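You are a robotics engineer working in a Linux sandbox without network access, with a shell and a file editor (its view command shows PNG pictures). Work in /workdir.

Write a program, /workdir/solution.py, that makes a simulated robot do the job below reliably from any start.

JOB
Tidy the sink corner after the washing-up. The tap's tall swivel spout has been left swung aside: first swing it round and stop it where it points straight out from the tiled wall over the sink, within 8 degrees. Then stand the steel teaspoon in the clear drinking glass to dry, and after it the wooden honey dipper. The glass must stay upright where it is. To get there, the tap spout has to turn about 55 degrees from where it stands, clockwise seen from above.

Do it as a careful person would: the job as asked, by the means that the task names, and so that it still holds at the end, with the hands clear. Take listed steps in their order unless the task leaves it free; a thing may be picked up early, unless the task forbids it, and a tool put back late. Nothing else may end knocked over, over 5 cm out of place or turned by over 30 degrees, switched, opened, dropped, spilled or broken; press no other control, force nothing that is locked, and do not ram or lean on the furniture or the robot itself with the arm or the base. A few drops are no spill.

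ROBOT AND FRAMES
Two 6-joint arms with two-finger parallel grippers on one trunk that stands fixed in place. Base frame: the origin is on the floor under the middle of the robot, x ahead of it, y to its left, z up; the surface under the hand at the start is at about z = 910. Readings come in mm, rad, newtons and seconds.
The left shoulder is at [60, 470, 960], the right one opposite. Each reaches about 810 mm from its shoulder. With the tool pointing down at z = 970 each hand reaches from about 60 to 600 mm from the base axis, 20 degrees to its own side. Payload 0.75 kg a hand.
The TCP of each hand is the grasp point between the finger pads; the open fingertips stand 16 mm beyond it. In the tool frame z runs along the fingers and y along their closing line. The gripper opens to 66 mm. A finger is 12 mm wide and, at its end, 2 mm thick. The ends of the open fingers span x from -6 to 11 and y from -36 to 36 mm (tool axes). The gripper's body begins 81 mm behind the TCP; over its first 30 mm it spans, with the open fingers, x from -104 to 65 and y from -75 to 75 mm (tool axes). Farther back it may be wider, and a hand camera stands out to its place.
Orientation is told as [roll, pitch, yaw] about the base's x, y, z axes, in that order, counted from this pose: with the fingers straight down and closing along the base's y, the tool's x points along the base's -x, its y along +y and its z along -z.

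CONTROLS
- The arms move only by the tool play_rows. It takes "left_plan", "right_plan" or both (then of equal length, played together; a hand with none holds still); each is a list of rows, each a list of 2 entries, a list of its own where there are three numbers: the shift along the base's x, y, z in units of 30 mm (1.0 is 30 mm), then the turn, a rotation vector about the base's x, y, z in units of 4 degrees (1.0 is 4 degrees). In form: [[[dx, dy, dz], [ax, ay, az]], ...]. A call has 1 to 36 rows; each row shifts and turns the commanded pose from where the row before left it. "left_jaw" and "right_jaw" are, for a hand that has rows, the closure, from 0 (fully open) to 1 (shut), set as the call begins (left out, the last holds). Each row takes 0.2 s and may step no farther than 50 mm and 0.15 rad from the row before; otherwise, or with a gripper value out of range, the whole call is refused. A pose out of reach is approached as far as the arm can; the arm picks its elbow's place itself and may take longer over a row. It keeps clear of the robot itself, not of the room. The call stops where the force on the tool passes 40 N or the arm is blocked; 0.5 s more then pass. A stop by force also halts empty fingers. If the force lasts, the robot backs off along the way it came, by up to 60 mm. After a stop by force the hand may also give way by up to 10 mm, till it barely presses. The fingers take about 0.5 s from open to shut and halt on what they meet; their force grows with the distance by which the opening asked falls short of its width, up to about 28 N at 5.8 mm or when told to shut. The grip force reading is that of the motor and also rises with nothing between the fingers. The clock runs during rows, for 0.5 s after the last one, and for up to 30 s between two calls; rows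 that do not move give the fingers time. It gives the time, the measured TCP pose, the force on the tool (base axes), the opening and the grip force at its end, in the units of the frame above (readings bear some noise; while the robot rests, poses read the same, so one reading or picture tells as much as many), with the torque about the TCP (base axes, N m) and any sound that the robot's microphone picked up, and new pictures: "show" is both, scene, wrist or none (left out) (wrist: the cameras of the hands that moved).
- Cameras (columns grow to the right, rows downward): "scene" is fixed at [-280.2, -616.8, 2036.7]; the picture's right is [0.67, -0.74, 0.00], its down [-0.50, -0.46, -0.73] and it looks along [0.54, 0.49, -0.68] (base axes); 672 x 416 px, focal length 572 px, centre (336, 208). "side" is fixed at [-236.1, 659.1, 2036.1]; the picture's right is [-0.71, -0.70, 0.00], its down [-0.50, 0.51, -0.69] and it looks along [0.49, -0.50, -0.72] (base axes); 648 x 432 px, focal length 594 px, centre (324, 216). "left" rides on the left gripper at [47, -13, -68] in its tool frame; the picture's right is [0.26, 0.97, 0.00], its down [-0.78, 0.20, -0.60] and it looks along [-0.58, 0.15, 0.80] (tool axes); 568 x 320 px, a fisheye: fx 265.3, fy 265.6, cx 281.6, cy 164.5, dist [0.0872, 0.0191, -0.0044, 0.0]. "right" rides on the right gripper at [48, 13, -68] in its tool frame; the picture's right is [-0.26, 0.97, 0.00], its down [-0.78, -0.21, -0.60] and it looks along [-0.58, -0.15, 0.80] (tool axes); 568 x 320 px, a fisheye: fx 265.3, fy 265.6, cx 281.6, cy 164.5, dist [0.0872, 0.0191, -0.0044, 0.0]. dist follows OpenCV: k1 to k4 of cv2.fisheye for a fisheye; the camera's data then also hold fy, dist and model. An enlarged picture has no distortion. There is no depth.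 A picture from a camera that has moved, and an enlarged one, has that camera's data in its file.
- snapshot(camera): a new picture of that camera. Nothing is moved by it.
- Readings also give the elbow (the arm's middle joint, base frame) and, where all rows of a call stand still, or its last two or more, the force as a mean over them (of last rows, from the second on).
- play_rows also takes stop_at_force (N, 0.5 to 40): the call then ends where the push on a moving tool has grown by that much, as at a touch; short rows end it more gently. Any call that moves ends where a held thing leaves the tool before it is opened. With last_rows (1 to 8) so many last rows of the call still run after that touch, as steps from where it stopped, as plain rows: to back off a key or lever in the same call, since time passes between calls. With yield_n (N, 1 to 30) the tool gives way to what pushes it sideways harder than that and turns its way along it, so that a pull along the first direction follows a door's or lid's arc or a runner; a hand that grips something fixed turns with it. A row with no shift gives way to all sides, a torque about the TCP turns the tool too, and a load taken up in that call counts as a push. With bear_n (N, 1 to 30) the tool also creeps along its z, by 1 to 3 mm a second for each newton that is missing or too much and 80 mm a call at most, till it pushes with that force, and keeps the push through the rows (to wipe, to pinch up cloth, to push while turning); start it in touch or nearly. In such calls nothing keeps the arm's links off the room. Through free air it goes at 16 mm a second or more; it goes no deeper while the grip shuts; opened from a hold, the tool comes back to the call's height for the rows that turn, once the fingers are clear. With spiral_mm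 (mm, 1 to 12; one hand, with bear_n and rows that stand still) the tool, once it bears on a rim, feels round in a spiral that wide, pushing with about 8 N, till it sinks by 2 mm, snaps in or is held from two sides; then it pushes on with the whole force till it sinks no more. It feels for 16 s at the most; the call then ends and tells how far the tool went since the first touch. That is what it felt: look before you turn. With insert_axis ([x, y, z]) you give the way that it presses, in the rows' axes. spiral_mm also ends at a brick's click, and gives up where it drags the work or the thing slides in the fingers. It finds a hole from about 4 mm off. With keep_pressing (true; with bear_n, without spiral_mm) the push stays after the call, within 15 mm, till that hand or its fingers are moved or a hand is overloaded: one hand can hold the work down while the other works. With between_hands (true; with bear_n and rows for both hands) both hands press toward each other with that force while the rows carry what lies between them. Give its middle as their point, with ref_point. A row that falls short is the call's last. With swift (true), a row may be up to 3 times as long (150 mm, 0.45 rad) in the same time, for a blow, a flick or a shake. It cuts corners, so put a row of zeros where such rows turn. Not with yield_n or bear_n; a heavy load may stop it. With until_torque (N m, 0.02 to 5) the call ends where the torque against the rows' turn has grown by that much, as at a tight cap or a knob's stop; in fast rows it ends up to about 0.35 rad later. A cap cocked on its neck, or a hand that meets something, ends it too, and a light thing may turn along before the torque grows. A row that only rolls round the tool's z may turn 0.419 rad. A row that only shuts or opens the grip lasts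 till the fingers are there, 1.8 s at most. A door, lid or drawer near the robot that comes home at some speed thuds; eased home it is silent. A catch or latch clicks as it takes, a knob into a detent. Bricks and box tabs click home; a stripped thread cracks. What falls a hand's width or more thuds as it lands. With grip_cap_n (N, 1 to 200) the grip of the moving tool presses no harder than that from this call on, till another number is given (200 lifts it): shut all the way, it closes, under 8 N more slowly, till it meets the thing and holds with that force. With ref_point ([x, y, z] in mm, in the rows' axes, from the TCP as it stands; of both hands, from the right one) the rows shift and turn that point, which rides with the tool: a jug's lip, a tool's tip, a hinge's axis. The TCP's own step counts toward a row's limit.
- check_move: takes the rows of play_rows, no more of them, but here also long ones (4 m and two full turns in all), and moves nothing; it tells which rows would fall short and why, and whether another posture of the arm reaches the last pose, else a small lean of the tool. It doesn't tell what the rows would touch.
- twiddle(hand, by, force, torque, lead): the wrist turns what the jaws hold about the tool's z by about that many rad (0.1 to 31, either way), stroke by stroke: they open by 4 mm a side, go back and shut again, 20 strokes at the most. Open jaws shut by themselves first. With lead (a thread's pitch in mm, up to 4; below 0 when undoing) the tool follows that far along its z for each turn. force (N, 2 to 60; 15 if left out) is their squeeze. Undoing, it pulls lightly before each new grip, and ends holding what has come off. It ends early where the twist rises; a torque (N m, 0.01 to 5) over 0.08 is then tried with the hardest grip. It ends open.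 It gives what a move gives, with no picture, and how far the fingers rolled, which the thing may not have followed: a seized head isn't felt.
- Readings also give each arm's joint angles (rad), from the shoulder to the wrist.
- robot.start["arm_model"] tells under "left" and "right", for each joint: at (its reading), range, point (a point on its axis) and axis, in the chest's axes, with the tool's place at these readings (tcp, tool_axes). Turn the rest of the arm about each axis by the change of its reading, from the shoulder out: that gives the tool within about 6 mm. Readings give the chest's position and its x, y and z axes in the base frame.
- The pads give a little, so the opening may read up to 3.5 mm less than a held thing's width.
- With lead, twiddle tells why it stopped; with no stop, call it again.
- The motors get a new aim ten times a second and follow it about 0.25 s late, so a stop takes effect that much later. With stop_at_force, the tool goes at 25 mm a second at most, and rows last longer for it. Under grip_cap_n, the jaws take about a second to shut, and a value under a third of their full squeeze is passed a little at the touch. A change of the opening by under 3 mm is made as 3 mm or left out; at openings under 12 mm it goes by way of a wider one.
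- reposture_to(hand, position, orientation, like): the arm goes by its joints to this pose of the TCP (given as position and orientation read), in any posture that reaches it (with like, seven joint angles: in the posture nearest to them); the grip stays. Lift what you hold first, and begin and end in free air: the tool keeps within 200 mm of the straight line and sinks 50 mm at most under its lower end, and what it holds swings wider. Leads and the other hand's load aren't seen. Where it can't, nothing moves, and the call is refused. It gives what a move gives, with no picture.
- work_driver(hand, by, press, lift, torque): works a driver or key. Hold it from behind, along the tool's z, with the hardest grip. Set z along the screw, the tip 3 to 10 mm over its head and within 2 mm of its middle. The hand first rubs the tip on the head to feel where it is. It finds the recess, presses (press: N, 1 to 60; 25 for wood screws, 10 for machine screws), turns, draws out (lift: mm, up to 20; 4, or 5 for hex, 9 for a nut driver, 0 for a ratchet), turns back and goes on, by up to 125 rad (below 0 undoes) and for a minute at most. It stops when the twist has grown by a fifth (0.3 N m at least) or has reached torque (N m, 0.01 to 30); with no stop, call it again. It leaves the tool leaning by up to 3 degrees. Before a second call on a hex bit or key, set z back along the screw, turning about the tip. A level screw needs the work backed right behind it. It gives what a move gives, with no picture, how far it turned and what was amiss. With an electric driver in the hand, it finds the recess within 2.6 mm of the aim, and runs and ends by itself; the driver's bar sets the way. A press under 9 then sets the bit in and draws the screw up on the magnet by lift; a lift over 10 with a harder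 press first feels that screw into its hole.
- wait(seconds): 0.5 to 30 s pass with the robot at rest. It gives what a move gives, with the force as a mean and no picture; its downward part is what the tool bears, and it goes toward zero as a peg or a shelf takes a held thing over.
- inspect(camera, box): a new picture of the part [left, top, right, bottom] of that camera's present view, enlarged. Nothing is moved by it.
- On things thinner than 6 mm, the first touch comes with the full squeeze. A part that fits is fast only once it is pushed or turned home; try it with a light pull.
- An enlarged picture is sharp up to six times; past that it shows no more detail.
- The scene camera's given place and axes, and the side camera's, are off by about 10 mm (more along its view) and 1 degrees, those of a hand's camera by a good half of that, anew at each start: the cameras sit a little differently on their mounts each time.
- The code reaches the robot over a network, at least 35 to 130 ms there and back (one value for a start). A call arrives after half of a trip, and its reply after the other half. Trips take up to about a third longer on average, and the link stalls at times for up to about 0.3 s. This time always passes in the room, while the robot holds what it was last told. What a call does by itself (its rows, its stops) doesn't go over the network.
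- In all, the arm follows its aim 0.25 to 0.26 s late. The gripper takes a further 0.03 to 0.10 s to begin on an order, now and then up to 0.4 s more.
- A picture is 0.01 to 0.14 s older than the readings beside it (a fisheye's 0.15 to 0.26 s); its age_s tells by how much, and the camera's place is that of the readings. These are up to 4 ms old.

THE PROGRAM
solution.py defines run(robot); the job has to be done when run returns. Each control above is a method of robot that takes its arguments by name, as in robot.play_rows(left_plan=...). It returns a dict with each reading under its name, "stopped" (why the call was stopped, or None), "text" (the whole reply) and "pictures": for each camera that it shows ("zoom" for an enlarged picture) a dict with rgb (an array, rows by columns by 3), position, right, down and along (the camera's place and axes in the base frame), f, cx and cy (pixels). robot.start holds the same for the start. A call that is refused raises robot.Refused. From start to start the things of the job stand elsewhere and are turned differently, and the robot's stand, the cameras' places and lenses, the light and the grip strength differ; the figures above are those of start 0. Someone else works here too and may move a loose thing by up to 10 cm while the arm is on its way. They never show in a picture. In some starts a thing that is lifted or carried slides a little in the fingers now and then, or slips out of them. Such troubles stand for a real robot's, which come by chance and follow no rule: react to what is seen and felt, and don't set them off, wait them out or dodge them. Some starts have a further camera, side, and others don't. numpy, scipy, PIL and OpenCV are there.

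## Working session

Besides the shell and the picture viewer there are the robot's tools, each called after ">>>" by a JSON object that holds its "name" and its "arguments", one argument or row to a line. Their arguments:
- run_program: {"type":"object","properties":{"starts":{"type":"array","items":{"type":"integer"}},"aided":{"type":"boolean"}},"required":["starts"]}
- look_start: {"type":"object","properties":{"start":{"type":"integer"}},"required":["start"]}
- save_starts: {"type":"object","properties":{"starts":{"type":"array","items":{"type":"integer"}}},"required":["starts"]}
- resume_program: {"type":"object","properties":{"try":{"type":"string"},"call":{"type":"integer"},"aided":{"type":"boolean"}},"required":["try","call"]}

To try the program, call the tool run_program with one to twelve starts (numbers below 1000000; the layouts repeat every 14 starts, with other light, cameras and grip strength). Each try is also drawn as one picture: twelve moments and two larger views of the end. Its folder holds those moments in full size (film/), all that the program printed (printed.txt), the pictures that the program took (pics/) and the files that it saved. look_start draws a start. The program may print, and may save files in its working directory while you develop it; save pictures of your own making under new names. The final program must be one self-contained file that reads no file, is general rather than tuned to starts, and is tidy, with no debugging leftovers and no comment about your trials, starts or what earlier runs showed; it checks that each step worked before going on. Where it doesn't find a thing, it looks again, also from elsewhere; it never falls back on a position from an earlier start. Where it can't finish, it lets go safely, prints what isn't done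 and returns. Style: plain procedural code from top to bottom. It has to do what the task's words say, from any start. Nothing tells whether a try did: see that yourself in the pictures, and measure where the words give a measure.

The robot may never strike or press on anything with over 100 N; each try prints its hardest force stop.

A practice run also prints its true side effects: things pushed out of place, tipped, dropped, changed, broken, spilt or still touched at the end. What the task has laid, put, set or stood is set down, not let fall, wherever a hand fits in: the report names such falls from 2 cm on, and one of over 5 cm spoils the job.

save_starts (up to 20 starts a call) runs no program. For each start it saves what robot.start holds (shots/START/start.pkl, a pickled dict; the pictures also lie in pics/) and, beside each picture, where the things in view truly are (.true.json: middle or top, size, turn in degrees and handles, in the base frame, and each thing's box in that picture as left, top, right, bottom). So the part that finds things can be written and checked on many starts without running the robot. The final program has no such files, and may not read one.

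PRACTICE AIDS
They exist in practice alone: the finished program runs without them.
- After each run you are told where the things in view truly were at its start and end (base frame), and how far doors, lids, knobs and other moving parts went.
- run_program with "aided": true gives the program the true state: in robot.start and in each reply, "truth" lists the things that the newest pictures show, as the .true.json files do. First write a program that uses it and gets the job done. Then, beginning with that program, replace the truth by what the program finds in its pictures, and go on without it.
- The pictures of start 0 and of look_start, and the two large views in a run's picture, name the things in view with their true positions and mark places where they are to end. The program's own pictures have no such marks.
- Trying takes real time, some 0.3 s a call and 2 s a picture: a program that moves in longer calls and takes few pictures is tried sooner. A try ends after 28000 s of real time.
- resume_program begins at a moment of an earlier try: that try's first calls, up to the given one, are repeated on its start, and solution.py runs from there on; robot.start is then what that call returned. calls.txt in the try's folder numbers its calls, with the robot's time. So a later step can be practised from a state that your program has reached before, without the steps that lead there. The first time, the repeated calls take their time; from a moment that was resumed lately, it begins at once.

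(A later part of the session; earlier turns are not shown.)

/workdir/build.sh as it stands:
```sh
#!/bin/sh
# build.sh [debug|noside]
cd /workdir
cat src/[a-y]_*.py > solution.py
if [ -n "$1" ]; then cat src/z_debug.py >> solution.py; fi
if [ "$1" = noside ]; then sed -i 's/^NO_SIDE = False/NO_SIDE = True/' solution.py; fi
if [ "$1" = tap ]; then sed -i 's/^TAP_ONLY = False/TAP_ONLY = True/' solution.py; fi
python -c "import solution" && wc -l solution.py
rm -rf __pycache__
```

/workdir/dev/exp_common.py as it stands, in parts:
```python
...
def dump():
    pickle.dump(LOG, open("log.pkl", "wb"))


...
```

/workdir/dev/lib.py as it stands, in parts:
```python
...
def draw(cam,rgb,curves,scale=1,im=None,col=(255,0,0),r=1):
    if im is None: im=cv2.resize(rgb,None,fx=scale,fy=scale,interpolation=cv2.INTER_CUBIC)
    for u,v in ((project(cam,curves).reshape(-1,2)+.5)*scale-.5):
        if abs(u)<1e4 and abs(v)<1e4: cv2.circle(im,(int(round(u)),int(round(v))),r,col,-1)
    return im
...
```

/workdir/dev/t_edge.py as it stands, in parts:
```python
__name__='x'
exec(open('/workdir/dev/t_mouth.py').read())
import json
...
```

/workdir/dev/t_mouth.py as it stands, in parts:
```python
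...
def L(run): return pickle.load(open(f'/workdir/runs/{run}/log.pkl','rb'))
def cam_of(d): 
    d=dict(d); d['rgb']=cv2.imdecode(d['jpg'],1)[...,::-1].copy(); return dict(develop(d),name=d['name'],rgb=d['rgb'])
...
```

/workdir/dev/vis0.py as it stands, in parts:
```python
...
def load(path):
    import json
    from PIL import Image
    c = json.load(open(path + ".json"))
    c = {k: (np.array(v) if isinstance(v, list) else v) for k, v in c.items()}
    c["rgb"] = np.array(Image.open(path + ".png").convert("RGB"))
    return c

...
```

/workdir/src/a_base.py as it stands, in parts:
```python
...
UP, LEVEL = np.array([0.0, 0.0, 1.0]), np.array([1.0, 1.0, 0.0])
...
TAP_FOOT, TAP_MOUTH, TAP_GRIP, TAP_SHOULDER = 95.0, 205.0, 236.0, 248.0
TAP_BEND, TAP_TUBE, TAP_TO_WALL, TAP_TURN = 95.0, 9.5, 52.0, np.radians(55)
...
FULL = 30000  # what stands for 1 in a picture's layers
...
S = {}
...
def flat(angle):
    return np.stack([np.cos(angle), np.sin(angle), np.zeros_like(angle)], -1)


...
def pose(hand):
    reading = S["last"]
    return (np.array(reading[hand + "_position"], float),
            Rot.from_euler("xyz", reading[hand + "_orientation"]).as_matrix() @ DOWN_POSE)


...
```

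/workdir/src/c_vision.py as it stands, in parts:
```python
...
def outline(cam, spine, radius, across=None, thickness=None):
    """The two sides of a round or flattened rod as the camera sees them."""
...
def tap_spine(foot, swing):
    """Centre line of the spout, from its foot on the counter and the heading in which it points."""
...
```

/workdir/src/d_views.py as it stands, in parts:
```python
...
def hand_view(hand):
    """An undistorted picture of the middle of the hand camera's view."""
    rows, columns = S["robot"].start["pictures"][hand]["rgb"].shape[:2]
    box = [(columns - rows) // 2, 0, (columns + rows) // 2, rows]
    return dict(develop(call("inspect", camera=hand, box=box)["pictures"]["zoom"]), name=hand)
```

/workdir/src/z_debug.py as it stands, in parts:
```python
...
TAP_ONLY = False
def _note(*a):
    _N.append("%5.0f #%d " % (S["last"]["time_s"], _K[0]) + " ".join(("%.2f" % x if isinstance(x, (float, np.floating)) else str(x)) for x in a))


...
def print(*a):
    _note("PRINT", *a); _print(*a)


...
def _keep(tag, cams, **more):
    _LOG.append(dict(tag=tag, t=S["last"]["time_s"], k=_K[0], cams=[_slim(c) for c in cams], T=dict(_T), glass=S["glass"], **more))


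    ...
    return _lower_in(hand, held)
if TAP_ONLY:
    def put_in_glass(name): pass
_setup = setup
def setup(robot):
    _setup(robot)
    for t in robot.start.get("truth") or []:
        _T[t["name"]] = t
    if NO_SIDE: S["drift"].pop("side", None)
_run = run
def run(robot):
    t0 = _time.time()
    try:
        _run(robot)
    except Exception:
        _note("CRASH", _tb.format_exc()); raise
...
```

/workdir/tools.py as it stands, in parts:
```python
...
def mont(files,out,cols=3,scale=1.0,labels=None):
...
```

>>> {"name": "run_program", "arguments": {
  "starts": [1008,1009,1010,1011,1012,1013,1014]
}}

```text
start 1008: the program ran to its end; ended at 279 s after 290 calls; force stops 0; side effects: none; picture: runs/021_start1008/film.png
truly, at the start (base frame, mm): tap spout middle [733.0, 231.0, 1182.0], turned to 55.0 degrees (shut 0.0, open 60.0); teaspoon middle [283.0, -112.0, 917.0], turned -109.0 degrees; tumbler middle [438.0, -77.0, 956.0], turned -24.0 degrees; honey dipper middle [435.0, -266.0, 922.0], turned -173.0 degrees; mini oven temperature dial middle [411.0, 733.0, 1102.0], turned to 0.0 degrees (shut 0.0, open 270.0); tea towel middle [488.0, -423.0, 913.0], its own corners [[313.0, -321.0, 911.0], [316.0, -326.0, 913.0], [322.0, -324.0, 914.0], [327.0, -324.0, 916.0]], 27% lying open; mini oven timer dial middle [411.0, 733.0, 1004.0], turned to 0.0 degrees (shut 0.0, open 270.0)
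truly, at the end (base frame, mm): tap spout middle [700.0, 295.0, 1182.0], turned to -0.1 degrees (shut 0.0, open 60.0); teaspoon middle [443.0, -65.0, 977.0], turned -101.0 degrees; tumbler middle [438.0, -77.0, 956.0], turned -24.0 degrees; honey dipper middle [431.0, -52.0, 990.0], turned -95.0 degrees; mini oven temperature dial middle [411.0, 733.0, 1102.0], turned to 0.0 degrees (shut 0.0, open 270.0); tea towel middle [488.0, -423.0, 913.0], its own corners [[313.0, -321.0, 911.0], [316.0, -326.0, 913.0], [322.0, -324.0, 914.0], [327.0, -324.0, 916.0]], 27% lying open; mini oven timer dial middle [411.0, 733.0, 1004.0], turned to 0.0 degrees (shut 0.0, open 270.0)
truly, parts that move: tap spout turns from 0 (shut) to 60 (open) degrees: 55 at the start, -5.2 to 55 on the way, -0.1 at the end; mini oven temperature dial turns from 0 (shut) to 270 (open) degrees: 0 at the start, 0 to 0 on the way, 0 at the end; mini oven timer dial turns from 0 (shut) to 270 (open) degrees: 0 at the start, 0 to 0 on the way, 0 at the end; tap lever turns from 0 (shut) to 40 (open) degrees: 0 at the start, 0 to 0 on the way, 0 at the end; washing-up liquid pump slides from 0 (shut) to 13 (open) mm: -0 at the start, -0 to -0 on the way, -0 at the end
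Done.

start 1009: the program ran to its end; ended at 323 s after 372 calls; force stops 0; side effects: none; picture: runs/021_start1009/film.png
truly, at the start (base frame, mm): tap spout middle [733.0, 281.0, 1182.0], turned to 55.0 degrees (shut 0.0, open 60.0); teaspoon middle [264.0, 28.0, 917.0], turned -81.0 degrees; tumbler middle [358.0, 22.0, 956.0], turned 50.0 degrees; honey dipper middle [368.0, -120.0, 922.0], turned -158.0 degrees; tea towel middle [488.0, -373.0, 913.0], its own corners [[313.0, -271.0, 911.0], [316.0, -276.0, 913.0], [322.0, -274.0, 914.0], [327.0, -274.0, 916.0]], 27% lying open; mini oven temperature dial middle [411.0, 784.0, 1102.0], turned to 0.0 degrees (shut 0.0, open 270.0); mini oven timer dial middle [411.0, 784.0, 1004.0], turned to 0.0 degrees (shut 0.0, open 270.0)
truly, at the end (base frame, mm): tap spout middle [700.0, 346.0, 1182.0], turned to -0.7 degrees (shut 0.0, open 60.0); teaspoon middle [373.0, 10.0, 979.0], turned 102.0 degrees; tumbler middle [358.0, 22.0, 956.0], turned 50.0 degrees; honey dipper middle [330.0, 21.0, 988.0], turned 27.0 degrees; tea towel middle [488.0, -373.0, 913.0], its own corners [[313.0, -271.0, 911.0], [316.0, -276.0, 913.0], [322.0, -274.0, 914.0], [327.0, -274.0, 916.0]], 27% lying open; mini oven temperature dial middle [411.0, 784.0, 1102.0], turned to 0.0 degrees (shut 0.0, open 270.0); mini oven timer dial middle [411.0, 784.0, 1004.0], turned to 0.0 degrees (shut 0.0, open 270.0)
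truly, parts that move: tap spout turns from 0 (shut) to 60 (open) degrees: 55 at the start, -0.7 to 55 on the way, -0.7 at the end; mini oven temperature dial turns from 0 (shut) to 270 (open) degrees: 0 at the start, 0 to 0 on the way, 0 at the end; mini oven timer dial turns from 0 (shut) to 270 (open) degrees: 0 at the start, 0 to 0 on the way, 0 at the end; tap lever turns from 0 (shut) to 40 (open) degrees: 0 at the start, 0 to 0 on the way, 0 at the end; washing-up liquid pump slides from 0 (shut) to 13 (open) mm: -0 at the start, -0 to -0 on the way, -0 at the end
Done.

start 1010: the program ran to its end; ended at 342 s after 358 calls; force stops 0; side effects: none; picture: runs/021_start1010/film.png
truly, at the start (base frame, mm): tap spout middle [733.0, 281.0, 1182.0], turned to 55.0 degrees (shut 0.0, open 60.0); teaspoon middle [269.0, -125.0, 917.0], turned 54.0 degrees; tumbler middle [271.0, 40.0, 956.0], turned 125.0 degrees; honey dipper middle [428.0, -113.0, 922.0], turned -87.0 degrees; tea towel middle [488.0, -373.0, 913.0], its own corners [[313.0, -271.0, 911.0], [316.0, -276.0, 913.0], [322.0, -274.0, 914.0], [327.0, -274.0, 916.0]], 27% lying open; mini oven timer dial middle [411.0, 784.0, 1004.0], turned to 0.0 degrees (shut 0.0, open 270.0)
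truly, at the end (base frame, mm): tap spout middle [700.0, 348.0, 1182.0], turned to -2.2 degrees (shut 0.0, open 60.0); teaspoon middle [276.0, 52.0, 977.0], turned -98.0 degrees; tumbler middle [271.0, 40.0, 956.0], turned 125.0 degrees; honey dipper middle [244.0, 37.0, 988.0], turned 25.0 degrees; tea towel middle [488.0, -373.0, 913.0], its own corners [[313.0, -271.0, 911.0], [316.0, -276.0, 913.0], [322.0, -274.0, 914.0], [327.0, -274.0, 916.0]], 27% lying open; mini oven temperature dial middle [411.0, 784.0, 1102.0], turned to 0.0 degrees (shut 0.0, open 270.0); mini oven timer dial middle [411.0, 784.0, 1004.0], turned to 0.0 degrees (shut 0.0, open 270.0)
truly, parts that move: tap spout turns from 0 (shut) to 60 (open) degrees: 55 at the start, -4.2 to 55 on the way, -2.2 at the end; mini oven timer dial turns from 0 (shut) to 270 (open) degrees: 0 at the start, 0 to 0 on the way, 0 at the end; tap lever turns from 0 (shut) to 40 (open) degrees: 0 at the start, 0 to 0 on the way, 0 at the end; washing-up liquid pump slides from 0 (shut) to 13 (open) mm: -0 at the start, -0 to -0 on the way, -0 at the end; sink unit cupboard door turns from 0 (shut) to 94 (open) degrees: 0 at the start, 0 to 0 on the way, 0 at the end; mini oven temperature dial turns from 0 (shut) to 270 (open) degrees: 0 at the start, 0 to 0 on the way, 0 at the end
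Trying again: the teaspoon is not under the fingers
Trying again: the right hand lost what it held
Done.

start 1011: the program ran to its end; ended at 427 s after 441 calls; force stops 0; side effects: none; picture: runs/021_start1011/film.png
truly, at the start (base frame, mm): tap spout middle [733.0, 281.0, 1182.0], turned to 55.0 degrees (shut 0.0, open 60.0); teaspoon middle [349.0, -45.0, 917.0], turned 60.0 degrees; tumbler middle [537.0, 11.0, 956.0], turned 170.0 degrees; honey dipper middle [469.0, -142.0, 922.0], turned -53.0 degrees; tea towel middle [488.0, -373.0, 913.0], its own corners [[313.0, -271.0, 911.0], [316.0, -276.0, 913.0], [322.0, -274.0, 914.0], [327.0, -274.0, 916.0]], 27% lying open; mini oven temperature dial middle [411.0, 784.0, 1102.0], turned to 0.0 degrees (shut 0.0, open 270.0); mini oven timer dial middle [411.0, 784.0, 1004.0], turned to 0.0 degrees (shut 0.0, open 270.0)
truly, at the end (base frame, mm): tap spout middle [700.0, 348.0, 1182.0], turned to -2.1 degrees (shut 0.0, open 60.0); teaspoon middle [547.0, 3.0, 977.0], turned 129.0 degrees; tumbler middle [537.0, 11.0, 956.0], turned 170.0 degrees; honey dipper middle [546.0, -15.0, 989.0], turned 133.0 degrees; tea towel middle [488.0, -373.0, 913.0], its own corners [[313.0, -271.0, 911.0], [316.0, -276.0, 913.0], [322.0, -274.0, 914.0], [327.0, -274.0, 916.0]], 27% lying open; mini oven temperature dial middle [411.0, 784.0, 1102.0], turned to 0.0 degrees (shut 0.0, open 270.0); mini oven timer dial middle [411.0, 784.0, 1004.0], turned to 0.0 degrees (shut 0.0, open 270.0)
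truly, parts that move: tap spout turns from 0 (shut) to 60 (open) degrees: 55 at the start, -2.1 to 55.9 on the way, -2.1 at the end; mini oven temperature dial turns from 0 (shut) to 270 (open) degrees: 0 at the start, 0 to 0 on the way, 0 at the end; mini oven timer dial turns from 0 (shut) to 270 (open) degrees: 0 at the start, 0 to 0 on the way, 0 at the end; tap lever turns from 0 (shut) to 40 (open) degrees: 0 at the start, 0 to 0 on the way, 0 at the end; washing-up liquid pump slides from 0 (shut) to 13 (open) mm: -0 at the start, -0 to -0 on the way, -0 at the end
Trying again: the fingers missed the spout
Trying again: the fingers missed the spout
Done.

start 1012: the program ran to its end; ended at 286 s after 308 calls; force stops 0; side effects: none; picture: runs/021_start1012/film.png
truly, at the start (base frame, mm): tap spout middle [733.0, 281.0, 1182.0], turned to 55.0 degrees (shut 0.0, open 60.0); teaspoon middle [433.0, -148.0, 917.0], turned 12.0 degrees; tumbler middle [590.0, 12.0, 956.0], turned -42.0 degrees; honey dipper middle [632.0, -191.0, 922.0], turned -22.0 degrees; tea towel middle [488.0, -373.0, 913.0], its own corners [[313.0, -271.0, 911.0], [316.0, -276.0, 913.0], [322.0, -274.0, 914.0], [327.0, -274.0, 916.0]], 27% lying open; mini oven timer dial middle [411.0, 784.0, 1004.0], turned to 0.0 degrees (shut 0.0, open 270.0)
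truly, at the end (base frame, mm): tap spout middle [700.0, 343.0, 1182.0], turned to 1.5 degrees (shut 0.0, open 60.0); teaspoon middle [581.0, 1.0, 976.0], turned 57.0 degrees; tumbler middle [590.0, 12.0, 956.0], turned -42.0 degrees; honey dipper middle [579.0, -15.0, 986.0], turned 40.0 degrees; tea towel middle [488.0, -373.0, 913.0], its own corners [[313.0, -271.0, 911.0], [316.0, -276.0, 913.0], [322.0, -274.0, 914.0], [327.0, -274.0, 916.0]], 27% lying open; mini oven timer dial middle [411.0, 784.0, 1004.0], turned to 0.0 degrees (shut 0.0, open 270.0)
truly, parts that move: tap spout turns from 0 (shut) to 60 (open) degrees: 55 at the start, 1.5 to 55 on the way, 1.5 at the end; mini oven timer dial turns from 0 (shut) to 270 (open) degrees: 0 at the start, 0 to 0 on the way, 0 at the end; tap lever turns from 0 (shut) to 40 (open) degrees: 0 at the start, 0 to 0 on the way, 0 at the end; washing-up liquid pump slides from 0 (shut) to 13 (open) mm: -0 at the start, -0 to -0 on the way, -0 at the end; sink unit cupboard door turns from 0 (shut) to 94 (open) degrees: 0 at the start, 0 to 0 on the way, 0 at the end
Done.

start 1013: the program ran to its end; ended at 288 s after 307 calls; force stops 0; side effects: none; picture: runs/021_start1013/film.png
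truly, at the start (base frame, mm): tap spout middle [733.0, 281.0, 1182.0], turned to 55.0 degrees (shut 0.0, open 60.0); teaspoon middle [307.0, -153.0, 917.0], turned -40.0 degrees; tumbler middle [548.0, -1.0, 956.0], turned -61.0 degrees; honey dipper middle [512.0, -223.0, 922.0], turned 176.0 degrees; tea towel middle [488.0, -373.0, 913.0], its own corners [[313.0, -271.0, 911.0], [316.0, -276.0, 913.0], [322.0, -274.0, 914.0], [327.0, -274.0, 916.0]], 27% lying open; mini oven temperature dial middle [411.0, 784.0, 1102.0], turned to 0.0 degrees (shut 0.0, open 270.0); mini oven timer dial middle [411.0, 784.0, 1004.0], turned to 0.0 degrees (shut 0.0, open 270.0)
truly, at the end (base frame, mm): tap spout middle [700.0, 350.0, 1182.0], turned to -4.0 degrees (shut 0.0, open 60.0); teaspoon middle [562.0, -1.0, 977.0], turned 163.0 degrees; tumbler middle [548.0, -1.0, 956.0], turned -61.0 degrees; honey dipper middle [562.0, -29.0, 988.0], turned 131.0 degrees; tea towel middle [488.0, -373.0, 913.0], its own corners [[313.0, -271.0, 911.0], [316.0, -276.0, 913.0], [322.0, -274.0, 914.0], [327.0, -274.0, 916.0]], 27% lying open; mini oven temperature dial middle [411.0, 784.0, 1102.0], turned to 0.0 degrees (shut 0.0, open 270.0); mini oven timer dial middle [411.0, 784.0, 1004.0], turned to 0.0 degrees (shut 0.0, open 270.0)
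truly, parts that move: tap spout turns from 0 (shut) to 60 (open) degrees: 55 at the start, -4 to 55 on the way, -4 at the end; mini oven temperature dial turns from 0 (shut) to 270 (open) degrees: 0 at the start, 0 to 0 on the way, 0 at the end; mini oven timer dial turns from 0 (shut) to 270 (open) degrees: 0 at the start, 0 to 0 on the way, 0 at the end; tap lever turns from 0 (shut) to 40 (open) degrees: 0 at the start, 0 to 0 on the way, 0 at the end; washing-up liquid pump slides from 0 (shut) to 13 (open) mm: -0 at the start, -0 to -0 on the way, -0 at the end; sink unit cupboard door turns from 0 (shut) to 94 (open) degrees: 0 at the start, 0 to 0 on the way, 0 at the end
Done.

start 1014: the program ran to its end; ended at 276 s after 308 calls; force stops 0; side effects: none; picture: runs/021_start1014/film.png
truly, at the start (base frame, mm): tap spout middle [733.0, 281.0, 1182.0], turned to 55.0 degrees (shut 0.0, open 60.0); teaspoon middle [314.0, -37.0, 917.0], turned -123.0 degrees; tumbler middle [569.0, 3.0, 956.0], turned -81.0 degrees; honey dipper middle [474.0, -196.0, 922.0], turned 6.0 degrees; tea towel middle [488.0, -373.0, 913.0], its own corners [[313.0, -271.0, 911.0], [316.0, -276.0, 913.0], [322.0, -274.0, 914.0], [327.0, -274.0, 916.0]], 27% lying open; mini oven temperature dial middle [411.0, 784.0, 1102.0], turned to 0.0 degrees (shut 0.0, open 270.0); mini oven timer dial middle [411.0, 784.0, 1004.0], turned to 0.0 degrees (shut 0.0, open 270.0)
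truly, at the end (base frame, mm): tap spout middle [700.0, 346.0, 1182.0], turned to -1.0 degrees (shut 0.0, open 60.0); teaspoon middle [557.0, 12.0, 976.0], turned -41.0 degrees; tumbler middle [569.0, 3.0, 956.0], turned -81.0 degrees; honey dipper middle [553.0, 25.0, 989.0], turned -22.0 degrees; tea towel middle [488.0, -373.0, 913.0], its own corners [[313.0, -271.0, 911.0], [316.0, -276.0, 913.0], [322.0, -274.0, 914.0], [327.0, -274.0, 916.0]], 27% lying open; mini oven temperature dial middle [411.0, 784.0, 1102.0], turned to 0.0 degrees (shut 0.0, open 270.0); mini oven timer dial middle [411.0, 784.0, 1004.0], turned to 0.0 degrees (shut 0.0, open 270.0)
truly, parts that move: tap spout turns from 0 (shut) to 60 (open) degrees: 55 at the start, -1 to 55 on the way, -1 at the end; mini oven temperature dial turns from 0 (shut) to 270 (open) degrees: 0 at the start, 0 to 0 on the way, 0 at the end; mini oven timer dial turns from 0 (shut) to 270 (open) degrees: 0 at the start, 0 to 0 on the way, 0 at the end; tap lever turns from 0 (shut) to 40 (open) degrees: 0 at the start, 0 to 0 on the way, 0 at the end; washing-up liquid pump slides from 0 (shut) to 13 (open) mm: -0 at the start, -0 to -0 on the way, -0 at the end; sink unit cupboard door turns from 0 (shut) to 94 (open) degrees: 0 at the start, 0 to 0 on the way, 0 at the end
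Trying again: the fingers missed the spout
Done.
```

View /workdir/runs/021_start1011/film.png

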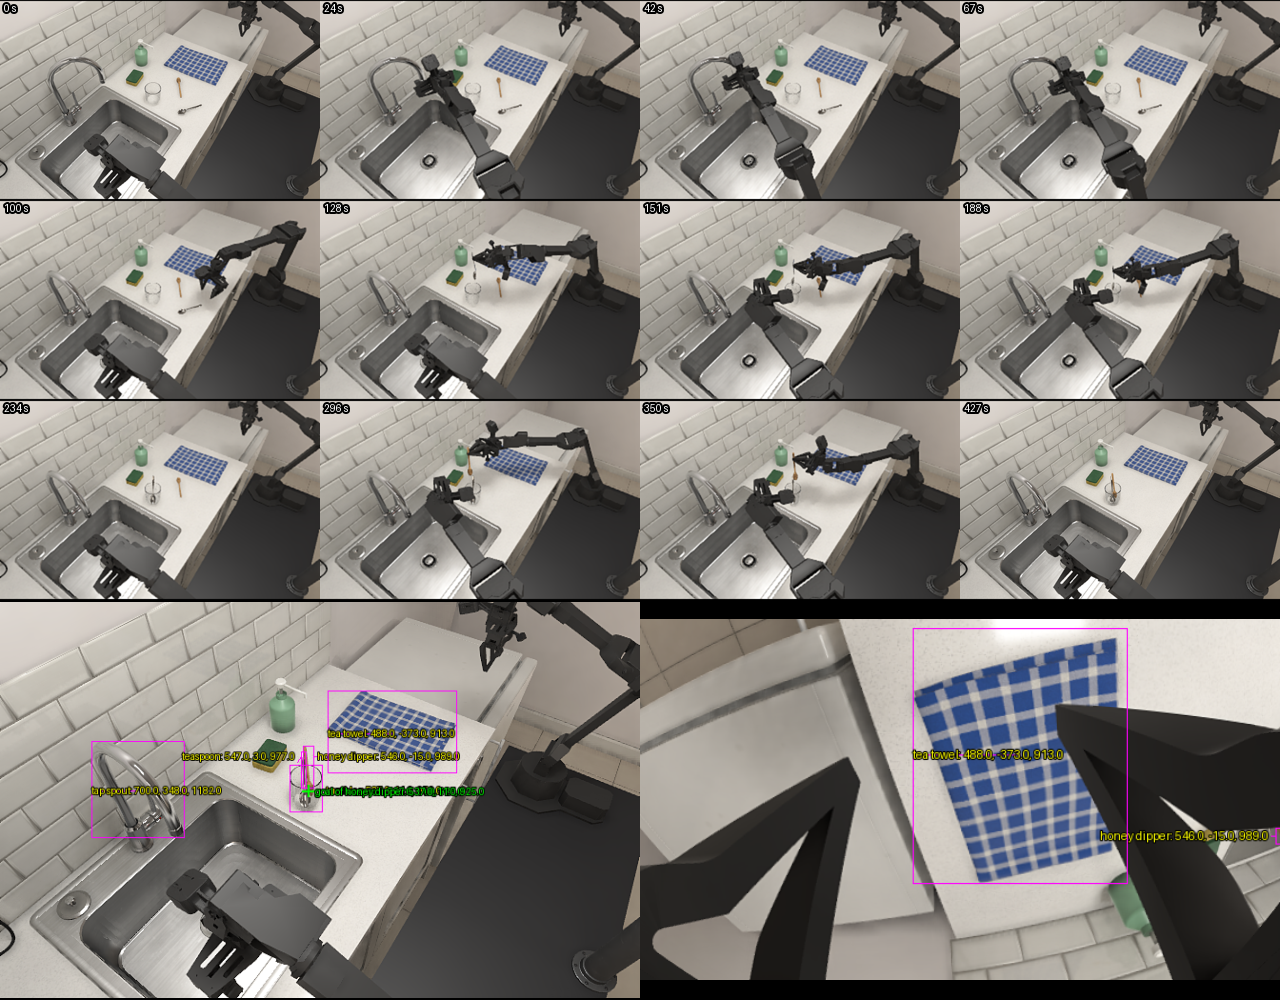

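```bash
cd /workdir && cp solution.py sol_021_clean.py.txt && ls runs/021_start1011/pics | head -40 | tr '\n' ' '; head -70 runs/021_start1011/calls.txt | awk '{printf "%s:%s ",$1,substr($4,1,4)}'
```

```text
000_left.json 000_left.png 000_right.json 000_right.png 000_scene.json 000_scene.png 000_side.json 000_side.png 001_zoom.json 001_zoom.png 002_zoom.json 002_zoom.png 003_zoom.json 003_zoom.png 004_zoom.json 004_zoom.png 005_zoom.json 005_zoom.png 006_zoom.json 006_zoom.png 007_zoom.json 007_zoom.png 008_zoom.json 008_zoom.png 011_zoom.json 011_zoom.png 013_zoom.json 013_zoom.png 015_zoom.json 015_zoom.png 027_zoom.json 027_zoom.png 028_zoom.json 028_zoom.png 029_zoom.json 029_zoom.png 030_zoom.json 030_zoom.png 032_zoom.json 032_zoom.png 1:insp 2:insp 3:insp 4:insp 5:insp 6:insp 7:insp 8:insp 9:play 10:insp 11:play 12:insp 13:play 14:insp 15:play 16:play 17:play 18:play 19:play 20:play 21:play 22:insp 23:insp 24:insp 25:insp 26:play 27:insp 28:play 29:insp 30:play 31:insp 32:play 33:play 34:play 35:play 36:play 37:play 38:play 39:play 40:insp 41:insp 42:insp 43:insp 44:play 45:insp 46:play 47:insp 48:play 49:insp 50:play 51:play 52:play 53:insp 54:insp 55:insp 56:insp 57:play 58:play 59:play 60:play 61:insp 62:insp 63:insp 64:insp 65:insp 66:insp 67:insp 68:insp 69:insp 70:insp 
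```

```bash
cd /workdir && python - <<'E'
s=open('src/z_debug.py').read()
s=s.replace('''if TAP_ONLY:
    def put_in_glass(name): pass
''','''if TAP_ONLY:
    def put_in_glass(name): pass
    _jaws = jaws
    def jaws(hand, width, rows=3, cap=200):
        if cap == 10:
            _keep("before", [hand_view(hand)], p=pose(hand)[0], R=pose(hand)[1])
        _jaws(hand, width, rows=rows, cap=cap)
        if cap == 10:
            _keep("after", [hand_view(hand)], p=pose(hand)[0], R=pose(hand)[1], w=S["last"][hand + "_width"], f=S["last"][hand + "_force"])
    _slide = slide
    def slide(hand, p, R, **k):
        _slide(hand, p, R, **k)
        _note("  slid", (pose(hand)[0] - p) @ R, S["last"][hand + "_force"])
''')
open('src/z_debug.py','w').write(s)
E
./build.sh tap; sed -n 1,30p dev/t_mouth.py
```

```text
1549 solution.py
exec(open('/workdir/dev/lib.py').read())
def L(run): return pickle.load(open(f'/workdir/runs/{run}/log.pkl','rb'))
def cam_of(d): 
    d=dict(d); d['rgb']=cv2.imdecode(d['jpg'],1)[...,::-1].copy(); return dict(develop(d),name=d['name'],rgb=d['rgb'])
if __name__=='__main__':
    ims=[]
    for l in [l for l in L(sys.argv[1]) if l['tag']=='mouth'][:6]:
        c=cam_of(l['cams'][0]); m=l['r'][0]; sw=l['swing']
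        ims.append(draw(c,c['rgb'],outline(c,tap_spine(m-2*TAP_BEND*flat(sw)-TAP_GRIP*UP,sw),TAP_TUBE),r=2))
    tools.mont(ims,'pics/m.png',3,1)
```

>>> {"name": "run_program", "arguments": {
  "starts": [1011,1014,51,36],
  "aided": true
}}

```text
start 1011: the program ran to its end; ended at 38 s after 32 calls; force stops 0; side effects: none; picture: runs/022_start1011/film.png
truly, at the start (base frame, mm): tap spout middle [733.0, 281.0, 1182.0], turned to 55.0 degrees (shut 0.0, open 60.0); teaspoon middle [349.0, -45.0, 917.0], turned 60.0 degrees; tumbler middle [537.0, 11.0, 956.0], turned 170.0 degrees; honey dipper middle [469.0, -142.0, 922.0], turned -53.0 degrees; tea towel middle [488.0, -373.0, 913.0], its own corners [[313.0, -271.0, 911.0], [316.0, -276.0, 913.0], [322.0, -274.0, 914.0], [327.0, -274.0, 916.0]], 27% lying open; mini oven temperature dial middle [411.0, 784.0, 1102.0], turned to 0.0 degrees (shut 0.0, open 270.0); mini oven timer dial middle [411.0, 784.0, 1004.0], turned to 0.0 degrees (shut 0.0, open 270.0)
truly, at the end (base frame, mm): tap spout middle [700.0, 349.0, 1182.0], turned to -3.2 degrees (shut 0.0, open 60.0); teaspoon middle [349.0, -45.0, 917.0], turned 60.0 degrees; tumbler middle [537.0, 11.0, 956.0], turned 170.0 degrees; honey dipper middle [469.0, -142.0, 922.0], turned -53.0 degrees; tea towel middle [488.0, -373.0, 913.0], its own corners [[313.0, -271.0, 911.0], [316.0, -276.0, 913.0], [322.0, -274.0, 914.0], [327.0, -274.0, 916.0]], 27% lying open; mini oven temperature dial middle [411.0, 784.0, 1102.0], turned to 0.0 degrees (shut 0.0, open 270.0); mini oven timer dial middle [411.0, 784.0, 1004.0], turned to 0.0 degrees (shut 0.0, open 270.0)
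truly, parts that move: tap spout turns from 0 (shut) to 60 (open) degrees: 55 at the start, -3.2 to 55 on the way, -3.2 at the end; mini oven temperature dial turns from 0 (shut) to 270 (open) degrees: 0 at the start, 0 to 0 on the way, 0 at the end; mini oven timer dial turns from 0 (shut) to 270 (open) degrees: 0 at the start, 0 to 0 on the way, 0 at the end; tap lever turns from 0 (shut) to 40 (open) degrees: 0 at the start, 0 to 0 on the way, 0 at the end; washing-up liquid pump slides from 0 (shut) to 13 (open) mm: -0 at the start, -0 to -0 on the way, -0 at the end
Done.

start 1014: the program ran to its end; ended at 31 s after 31 calls; force stops 0; side effects: none; picture: runs/022_start1014/film.png
truly, at the start (base frame, mm): tap spout middle [733.0, 281.0, 1182.0], turned to 55.0 degrees (shut 0.0, open 60.0); teaspoon middle [314.0, -37.0, 917.0], turned -123.0 degrees; tumbler middle [569.0, 3.0, 956.0], turned -81.0 degrees; honey dipper middle [474.0, -196.0, 922.0], turned 6.0 degrees; tea towel middle [488.0, -373.0, 913.0], its own corners [[313.0, -271.0, 911.0], [316.0, -276.0, 913.0], [322.0, -274.0, 914.0], [327.0, -274.0, 916.0]], 27% lying open; mini oven temperature dial middle [411.0, 784.0, 1102.0], turned to 0.0 degrees (shut 0.0, open 270.0); mini oven timer dial middle [411.0, 784.0, 1004.0], turned to 0.0 degrees (shut 0.0, open 270.0)
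truly, at the end (base frame, mm): tap spout middle [700.0, 343.0, 1182.0], turned to 1.6 degrees (shut 0.0, open 60.0); teaspoon middle [314.0, -37.0, 917.0], turned -123.0 degrees; tumbler middle [569.0, 3.0, 956.0], turned -81.0 degrees; honey dipper middle [474.0, -196.0, 922.0], turned 6.0 degrees; tea towel middle [488.0, -373.0, 913.0], its own corners [[313.0, -271.0, 911.0], [316.0, -276.0, 913.0], [322.0, -274.0, 914.0], [327.0, -274.0, 916.0]], 27% lying open; mini oven temperature dial middle [411.0, 784.0, 1102.0], turned to 0.0 degrees (shut 0.0, open 270.0); mini oven timer dial middle [411.0, 784.0, 1004.0], turned to 0.0 degrees (shut 0.0, open 270.0)
truly, parts that move: tap spout turns from 0 (shut) to 60 (open) degrees: 55 at the start, 1.6 to 55.1 on the way, 1.6 at the end; mini oven temperature dial turns from 0 (shut) to 270 (open) degrees: 0 at the start, 0 to 0 on the way, 0 at the end; mini oven timer dial turns from 0 (shut) to 270 (open) degrees: 0 at the start, 0 to 0 on the way, 0 at the end; tap lever turns from 0 (shut) to 40 (open) degrees: 0 at the start, 0 to 0 on the way, 0 at the end; washing-up liquid pump slides from 0 (shut) to 13 (open) mm: -0 at the start, -0 to -0 on the way, -0 at the end
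Done.

start 51: the program ran to its end; ended at 68 s after 54 calls; force stops 1, the hardest at 51 N; side effects: none; picture: runs/022_start51/film.png
truly, at the start (base frame, mm): tap spout middle [733.0, 281.0, 1182.0], turned to 55.0 degrees (shut 0.0, open 60.0); teaspoon middle [312.0, -31.0, 917.0], turned -163.0 degrees; tumbler middle [503.0, -9.0, 956.0], turned -1.0 degrees; honey dipper middle [395.0, -106.0, 922.0], turned -10.0 degrees; tea towel middle [488.0, -373.0, 913.0], its own corners [[313.0, -271.0, 911.0], [316.0, -276.0, 913.0], [322.0, -274.0, 914.0], [327.0, -274.0, 916.0]], 27% lying open; mini oven temperature dial middle [411.0, 784.0, 1102.0], turned to 0.0 degrees (shut 0.0, open 270.0); mini oven timer dial middle [411.0, 784.0, 1004.0], turned to 0.0 degrees (shut 0.0, open 270.0)
truly, at the end (base frame, mm): tap spout middle [700.0, 349.0, 1182.0], turned to -2.6 degrees (shut 0.0, open 60.0); teaspoon middle [312.0, -31.0, 917.0], turned -163.0 degrees; tumbler middle [503.0, -9.0, 956.0], turned -1.0 degrees; honey dipper middle [395.0, -106.0, 922.0], turned -10.0 degrees; tea towel middle [488.0, -373.0, 913.0], its own corners [[313.0, -271.0, 911.0], [316.0, -276.0, 913.0], [322.0, -274.0, 914.0], [327.0, -274.0, 916.0]], 27% lying open; mini oven temperature dial middle [411.0, 784.0, 1102.0], turned to 0.0 degrees (shut 0.0, open 270.0); mini oven timer dial middle [411.0, 784.0, 1004.0], turned to 0.0 degrees (shut 0.0, open 270.0)
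truly, parts that move: tap spout turns from 0 (shut) to 60 (open) degrees: 55 at the start, -6.6 to 55 on the way, -2.6 at the end; mini oven temperature dial turns from 0 (shut) to 270 (open) degrees: 0 at the start, 0 to 0 on the way, 0 at the end; mini oven timer dial turns from 0 (shut) to 270 (open) degrees: 0 at the start, 0 to 0 on the way, 0 at the end; tap lever turns from 0 (shut) to 40 (open) degrees: 0 at the start, 0 to 0 on the way, 0 at the end; washing-up liquid pump slides from 0 (shut) to 13 (open) mm: -0 at the start, -0 to -0 on the way, -0 at the end
Trying again: the fingers missed the spout
Done.

start 36: the program ran to its end; ended at 40 s after 39 calls; force stops 0; side effects: none; picture: runs/022_start36/film.png
truly, at the start (base frame, mm): tap spout middle [733.0, 231.0, 1182.0], turned to 55.0 degrees (shut 0.0, open 60.0); teaspoon middle [294.0, -25.0, 917.0], turned 6.0 degrees; tumbler middle [455.0, -24.0, 956.0], turned 44.0 degrees; honey dipper middle [399.0, -233.0, 922.0], turned 50.0 degrees; mini oven temperature dial middle [411.0, 733.0, 1102.0], turned to 0.0 degrees (shut 0.0, open 270.0); tea towel middle [488.0, -423.0, 913.0], its own corners [[313.0, -321.0, 911.0], [316.0, -326.0, 913.0], [322.0, -324.0, 914.0], [327.0, -324.0, 916.0]], 27% lying open; mini oven timer dial middle [411.0, 733.0, 1004.0], turned to 0.0 degrees (shut 0.0, open 270.0)
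truly, at the end (base frame, mm): tap spout middle [700.0, 295.0, 1182.0], turned to -0.3 degrees (shut 0.0, open 60.0); teaspoon middle [294.0, -25.0, 917.0], turned 6.0 degrees; tumbler middle [455.0, -24.0, 956.0], turned 44.0 degrees; honey dipper middle [399.0, -233.0, 922.0], turned 50.0 degrees; mini oven temperature dial middle [411.0, 733.0, 1102.0], turned to 0.0 degrees (shut 0.0, open 270.0); tea towel middle [488.0, -423.0, 913.0], its own corners [[313.0, -321.0, 911.0], [316.0, -326.0, 913.0], [322.0, -324.0, 914.0], [327.0, -324.0, 916.0]], 27% lying open; mini oven timer dial middle [411.0, 733.0, 1004.0], turned to 0.0 degrees (shut 0.0, open 270.0)
truly, parts that move: tap spout turns from 0 (shut) to 60 (open) degrees: 55 at the start, -0.3 to 55 on the way, -0.3 at the end; mini oven temperature dial turns from 0 (shut) to 270 (open) degrees: 0 at the start, 0 to 0 on the way, 0 at the end; mini oven timer dial turns from 0 (shut) to 270 (open) degrees: 0 at the start, 0 to 0 on the way, 0 at the end; tap lever turns from 0 (shut) to 40 (open) degrees: 0 at the start, 0 to 0 on the way, 0 at the end; washing-up liquid pump slides from 0 (shut) to 13 (open) mm: -0 at the start, -0 to -0 on the way, -0 at the end
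Done.
```

```bash
cd /workdir && for s in 1011 1014 51 36; do echo "== $s"; grep -E "mouth|shut|slid|SPOUT|STOP|PRINT" runs/022_start$s/notes.txt | sed -e 's/  */ /g' | cut -c1-130; done; cat > dev/t_grip.py <<'E'
__name__='x'
exec(open('/workdir/dev/t_mouth.py').read())
ims=[]
for run in sys.argv[1:]:
    LL=L(run); last=None
    for l in LL:
        if l['tag']=='mouth': last=l
        if l['tag'] in('before','after'):
            c=cam_of(l['cams'][0]); m=last['r'][0]; sw=last['swing']
            im=draw(c,c['rgb'],outline(c,tap_spine(m-2*TAP_BEND*flat(sw)-TAP_GRIP*UP,sw),TAP_TUBE),r=3)
            im=cv2.resize(im,(320,320),interpolation=cv2.INTER_AREA)
            cv2.putText(im,run[9:]+' %s'%l.get('w',''),(5,20),0,0.6,(255,255,0),2); ims.append(im)
tools.mont(ims,'pics/m.png',4,1)
E
python dev/t_grip.py 022_start1011 022_start1014 022_start51 022_start36
```

```text
== 1011
 7 #9 slid [1. 2.7 0.5] [-0.9, 1.3, 3.9]
 7 #10 mouth [-1.9 3.9 1.7] 0.62
 10 #11 slid [ 6. -3. 0.7] [-12.9, 7.0, -4.8]
 10 #12 mouth [ 1.7 5.1 -3.7] 0.47
 12 #13 slid [1.5 0.7 0.2] [-15.6, 7.9, -5.9]
 12 #14 mouth [ 4.7 4.4 -3.8] 0.52
 15 #16 slid [0. 0.1 1.4] [-15.4, 8.7, -6.6]
 20 #18 shut 16.50 9.50
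 26 #24 SPOUT -2.45 true -3.20
 31 #26 slid [-4.4 2.9 -0.4] [15.9, 0.7, 3.3]
 37 #28 slid [ 3.4 0.3 -6. ] [-0.1, -0.9, 1.0]
 37 #32 SPOUT -2.40 true -3.20
 37 #32 PRINT Done.
== 1014
 7 #9 slid [ 4.9 -0.1 1.7] [-5.4, 5.4, 0.2]
 7 #10 mouth [-5.6 -3.7 0. ] 0.63
 8 #11 slid [ 1.7 -1. 1.6] [-15.2, 8.0, -7.0]
 8 #12 mouth [ 0.4 4.3 -5.4] 0.43
 10 #13 slid [ 2.4 0.2 -0.5] [-16.6, 8.2, -6.2]
 10 #14 mouth [ 0. 4.8 -5.6] 0.50
 13 #15 slid [-0.1 0.9 0.5] [-22.9, 13.5, -8.9]
 16 #17 shut 17.00 9.80
 22 #23 SPOUT 2.43 true 1.70
 26 #25 slid [-3.5 2.3 0.7] [16.9, -0.6, 3.9]
 31 #27 slid [ 0.2 -0.1 -5.6] [9.1, 0.2, 10.6]
 31 #31 SPOUT 1.30 true 1.60
 31 #31 PRINT Done.
== 51
 7 #9 slid [2.5 2.1 0.7] [-4.4, 2.9, 0.4]
 7 #10 mouth [29.7 -1.6 8.5] 0.54
 9 #11 slid [ 5.2 -4.2 0.9] [-13.8, 7.5, -7.1]
 9 #12 mouth [28.7 -1.4 9.2] 0.48
 11 #13 slid [-0.4 0. 0.1] [-16.9, 10.1, -8.4]
 11 #14 mouth [22.7 -1.1 8.7] 0.38
 15 #17 slid [ 1.7 -0.1 1.3] [-20.6, 9.4, -8.6]
 20 #19 shut 14.00 9.50
 26 #25 SPOUT -6.46 true -6.50
 31 #27 slid [-3.8 2.9 -2.6] [14.4, -1.3, 5.1]
 36 #29 slid [ 0.9 0.9 -3.7] [10.0, 1.0, 9.5]
 36 #33 SPOUT -6.59 true -6.60
 41 #34 slid [-2. -3.5 -3. ] [0.1, -1.1, 5.2]
 41 #35 mouth [ -5.2 -10. -10.9] 0.60
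 43 #36 slid [ 3.1 0.9 -0.5] [-5.7, 1.0, -0.5]
 43 #37 mouth [ 33.3 -30.9 -4.9] 0.50
 46 #38 slid [5.6 0.7 1.1] [-13.6, 1.2, -3.9]
 46 #39 mouth [ 35. -32.6 -16.5] 0.45
 49 #40 STOPPED stopped in row 7 (left hand): the force on the tool passed its limit at 51 N (the readings are from after the stop
 50 #42 slid [-2.3 -3.8 -2.4] [-33.8, 2.7, -5.8]
 57 #44 shut 33.60 9.00
 62 #48 slid [-0.5 3.4 -2.5] [16.4, 1.8, 2.0]
 62 #48 PRINT Trying again: the fingers missed the spout
 68 #50 slid [ 2.4 -0.9 -1. ] [8.9, -1.7, 9.7]
 68 #54 SPOUT -3.21 true -2.60
 68 #54 PRINT Done.
== 36
 8 #10 slid [-2. -0.9 -0. ] [-10.0, 9.3, -7.4]
 8 #11 mouth [17.9 -6.9 23.8] 0.59
 10 #12 slid [ 1.3 -3.4 0.5] [-14.2, 10.4, -8.9]
 10 #13 mouth [12.9 -6.2 19.8] 0.48
 12 #14 slid [ 0.8 -0.2 0.4] [-17.5, 10.6, -9.1]
 12 #15 mouth [11.4 0.4 22.3] 0.39
 16 #18 slid [-3.8 1.3 -1.1] [-7.6, 5.7, -6.4]
 22 #20 shut 16.60 8.70
 27 #26 SPOUT 3.27 true 4.10
 30 #31 SPOUT -1.05 true -0.20
 34 #33 slid [-4.9 2.2 -1.3] [14.4, -1.9, 5.0]
 39 #35 slid [ 1.4 0.2 -4.3] [10.7, 0.6, 8.9]
 39 #39 SPOUT -0.92 true -0.30
 39 #39 PRINT Done.
```

View /workdir/pics/m.png

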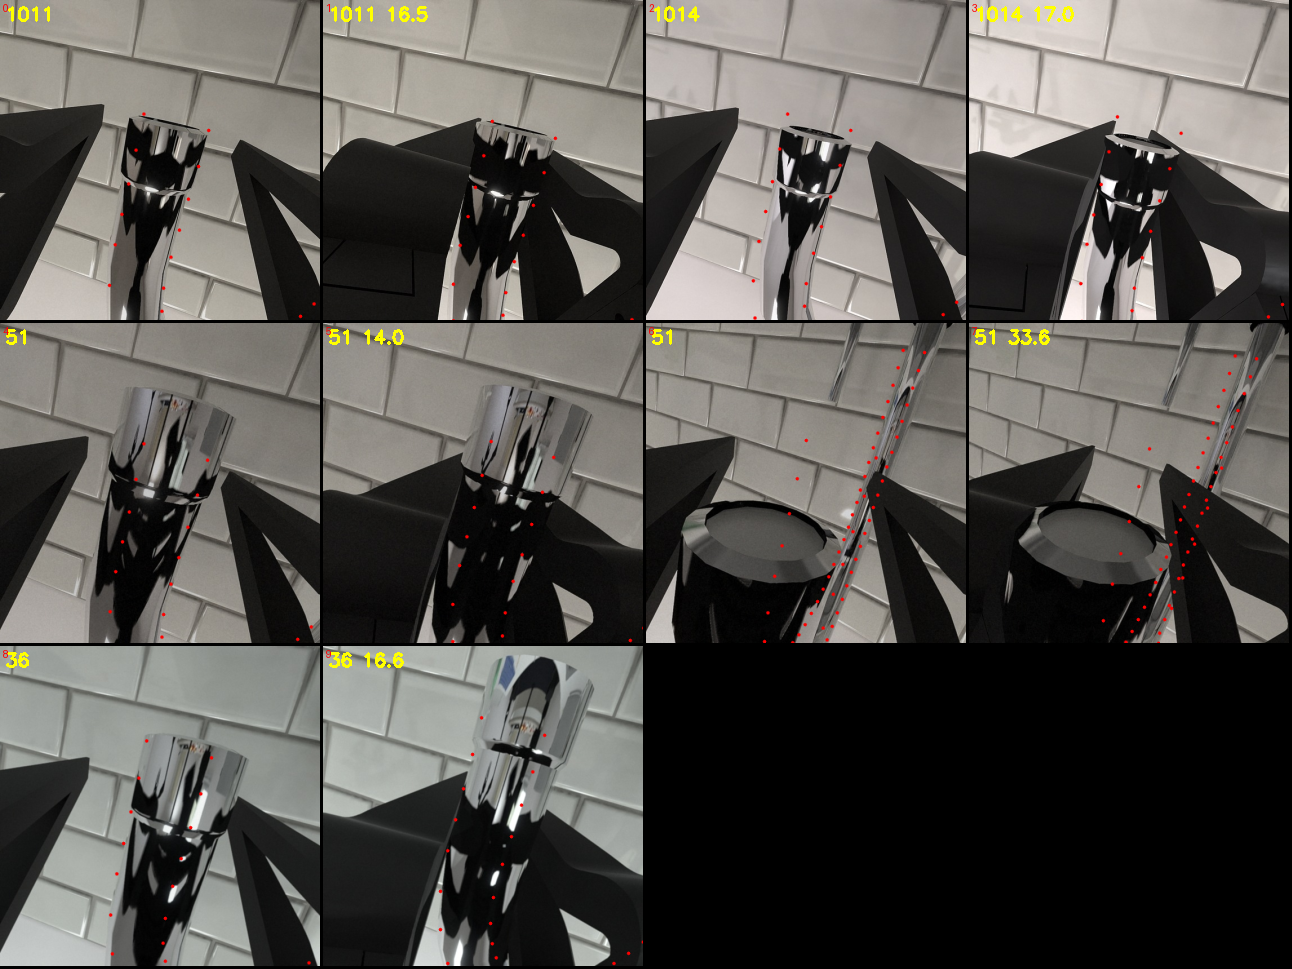

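```bash
cd /workdir && cat > dev/t_m3.py <<'E'
__name__='x'
exec(open('/workdir/dev/t_mouth.py').read())
import os
def build():
    D=[]
    for run in sorted(os.listdir('/workdir/runs')):
        if run<'013' or not os.path.exists(f'/workdir/runs/{run}/log.pkl'): continue
        ms=[l for l in L(run) if l['tag']=='mouth' and l['T']]
        for k in range(0,len(ms)-2,3):
            g=ms[k:k+3]
            if g[2]['k']-g[0]['k']>9: continue
            T=g[0]['T']['tap spout']; a=np.radians(180+T['now']); piv=np.array(T['pivot']); 
            true=np.array([piv[0],piv[1],910])+190*flat(a)+TAP_GRIP*UP
            D.append(dict(run=run,cams=[l['cams'][0] for l in g],est=[l['r'][0] for l in g],swing=g[0]['swing'],true=true,a=a,h=T['handles'][0]))
    pickle.dump(D,open('/workdir/dev/mouth.pkl','wb')); return D
D=build() if 'build' in sys.argv else pickle.load(open('/workdir/dev/mouth.pkl','rb'))
def depth_err(d,k,m): c=d['cams'][k]['position']; return np.linalg.norm(m-c)-np.linalg.norm(d['true']-c)
if 'build' in sys.argv:
    print(len(D),D[0]['true']-D[0]['h'],D[0]['cams'][0]['f'],cam_of(D[0]['cams'][0])['rgb'].shape)
    for k in range(3): print(k,'dist %.0f'%np.mean([np.linalg.norm(d['true']-d['cams'][k]['position']) for d in D]),' '.join('%.0f'%depth_err(d,k,d['est'][k]) for d in D))
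    ims=[cv2.resize(cam_of(d['cams'][k])['rgb'],(300,300),interpolation=cv2.INTER_AREA) for d in (D[-1],D[-2],D[-6]) for k in range(3)]
    ims+=[cv2.resize(np.repeat((cam_of(D[-2]['cams'][k])['layers'][1][...,4:5].astype(float)/FULL*255).clip(0,255).astype(np.uint8),3,2),(300,300),interpolation=cv2.INTER_AREA) for k in range(3)]
    tools.mont([ims[i] for i in (0,1,2,9,3,4,5,10,6,7,8,11)],'pics/m.png',4,1)
E
python dev/t_m3.py build
```

```text
48 [0.02 0.36 0.  ] 385.9 (568, 568, 3)
0 dist 239 22 -6 -7 -7 7 25 -11 -16 20 -10 7 26 16 -20 -14 14 17 1 31 4 25 33 -20 22 19 -1 9 18 -10 9 20 26 -20 -16 11 1 17 25 -8 2 -9 12 -12 -3 -5 16 28 3
1 dist 179 18 -5 -6 -4 9 29 -5 -16 13 -5 10 30 15 -29 0 -4 43 -6 36 9 26 50 -19 34 16 0 13 13 -9 8 -11 22 -17 -17 9 -14 15 31 28 42 -6 6 -9 1 0 11 28 44
2 dist 127 -4 -0 0 -10 6 17 -9 -23 3 -5 8 17 13 -25 1 -7 18 0 24 8 22 32 -24 32 10 1 13 15 -18 8 -16 16 -20 -16 7 -18 7 22 31 37 -5 5 -9 4 -1 10 22 45
```

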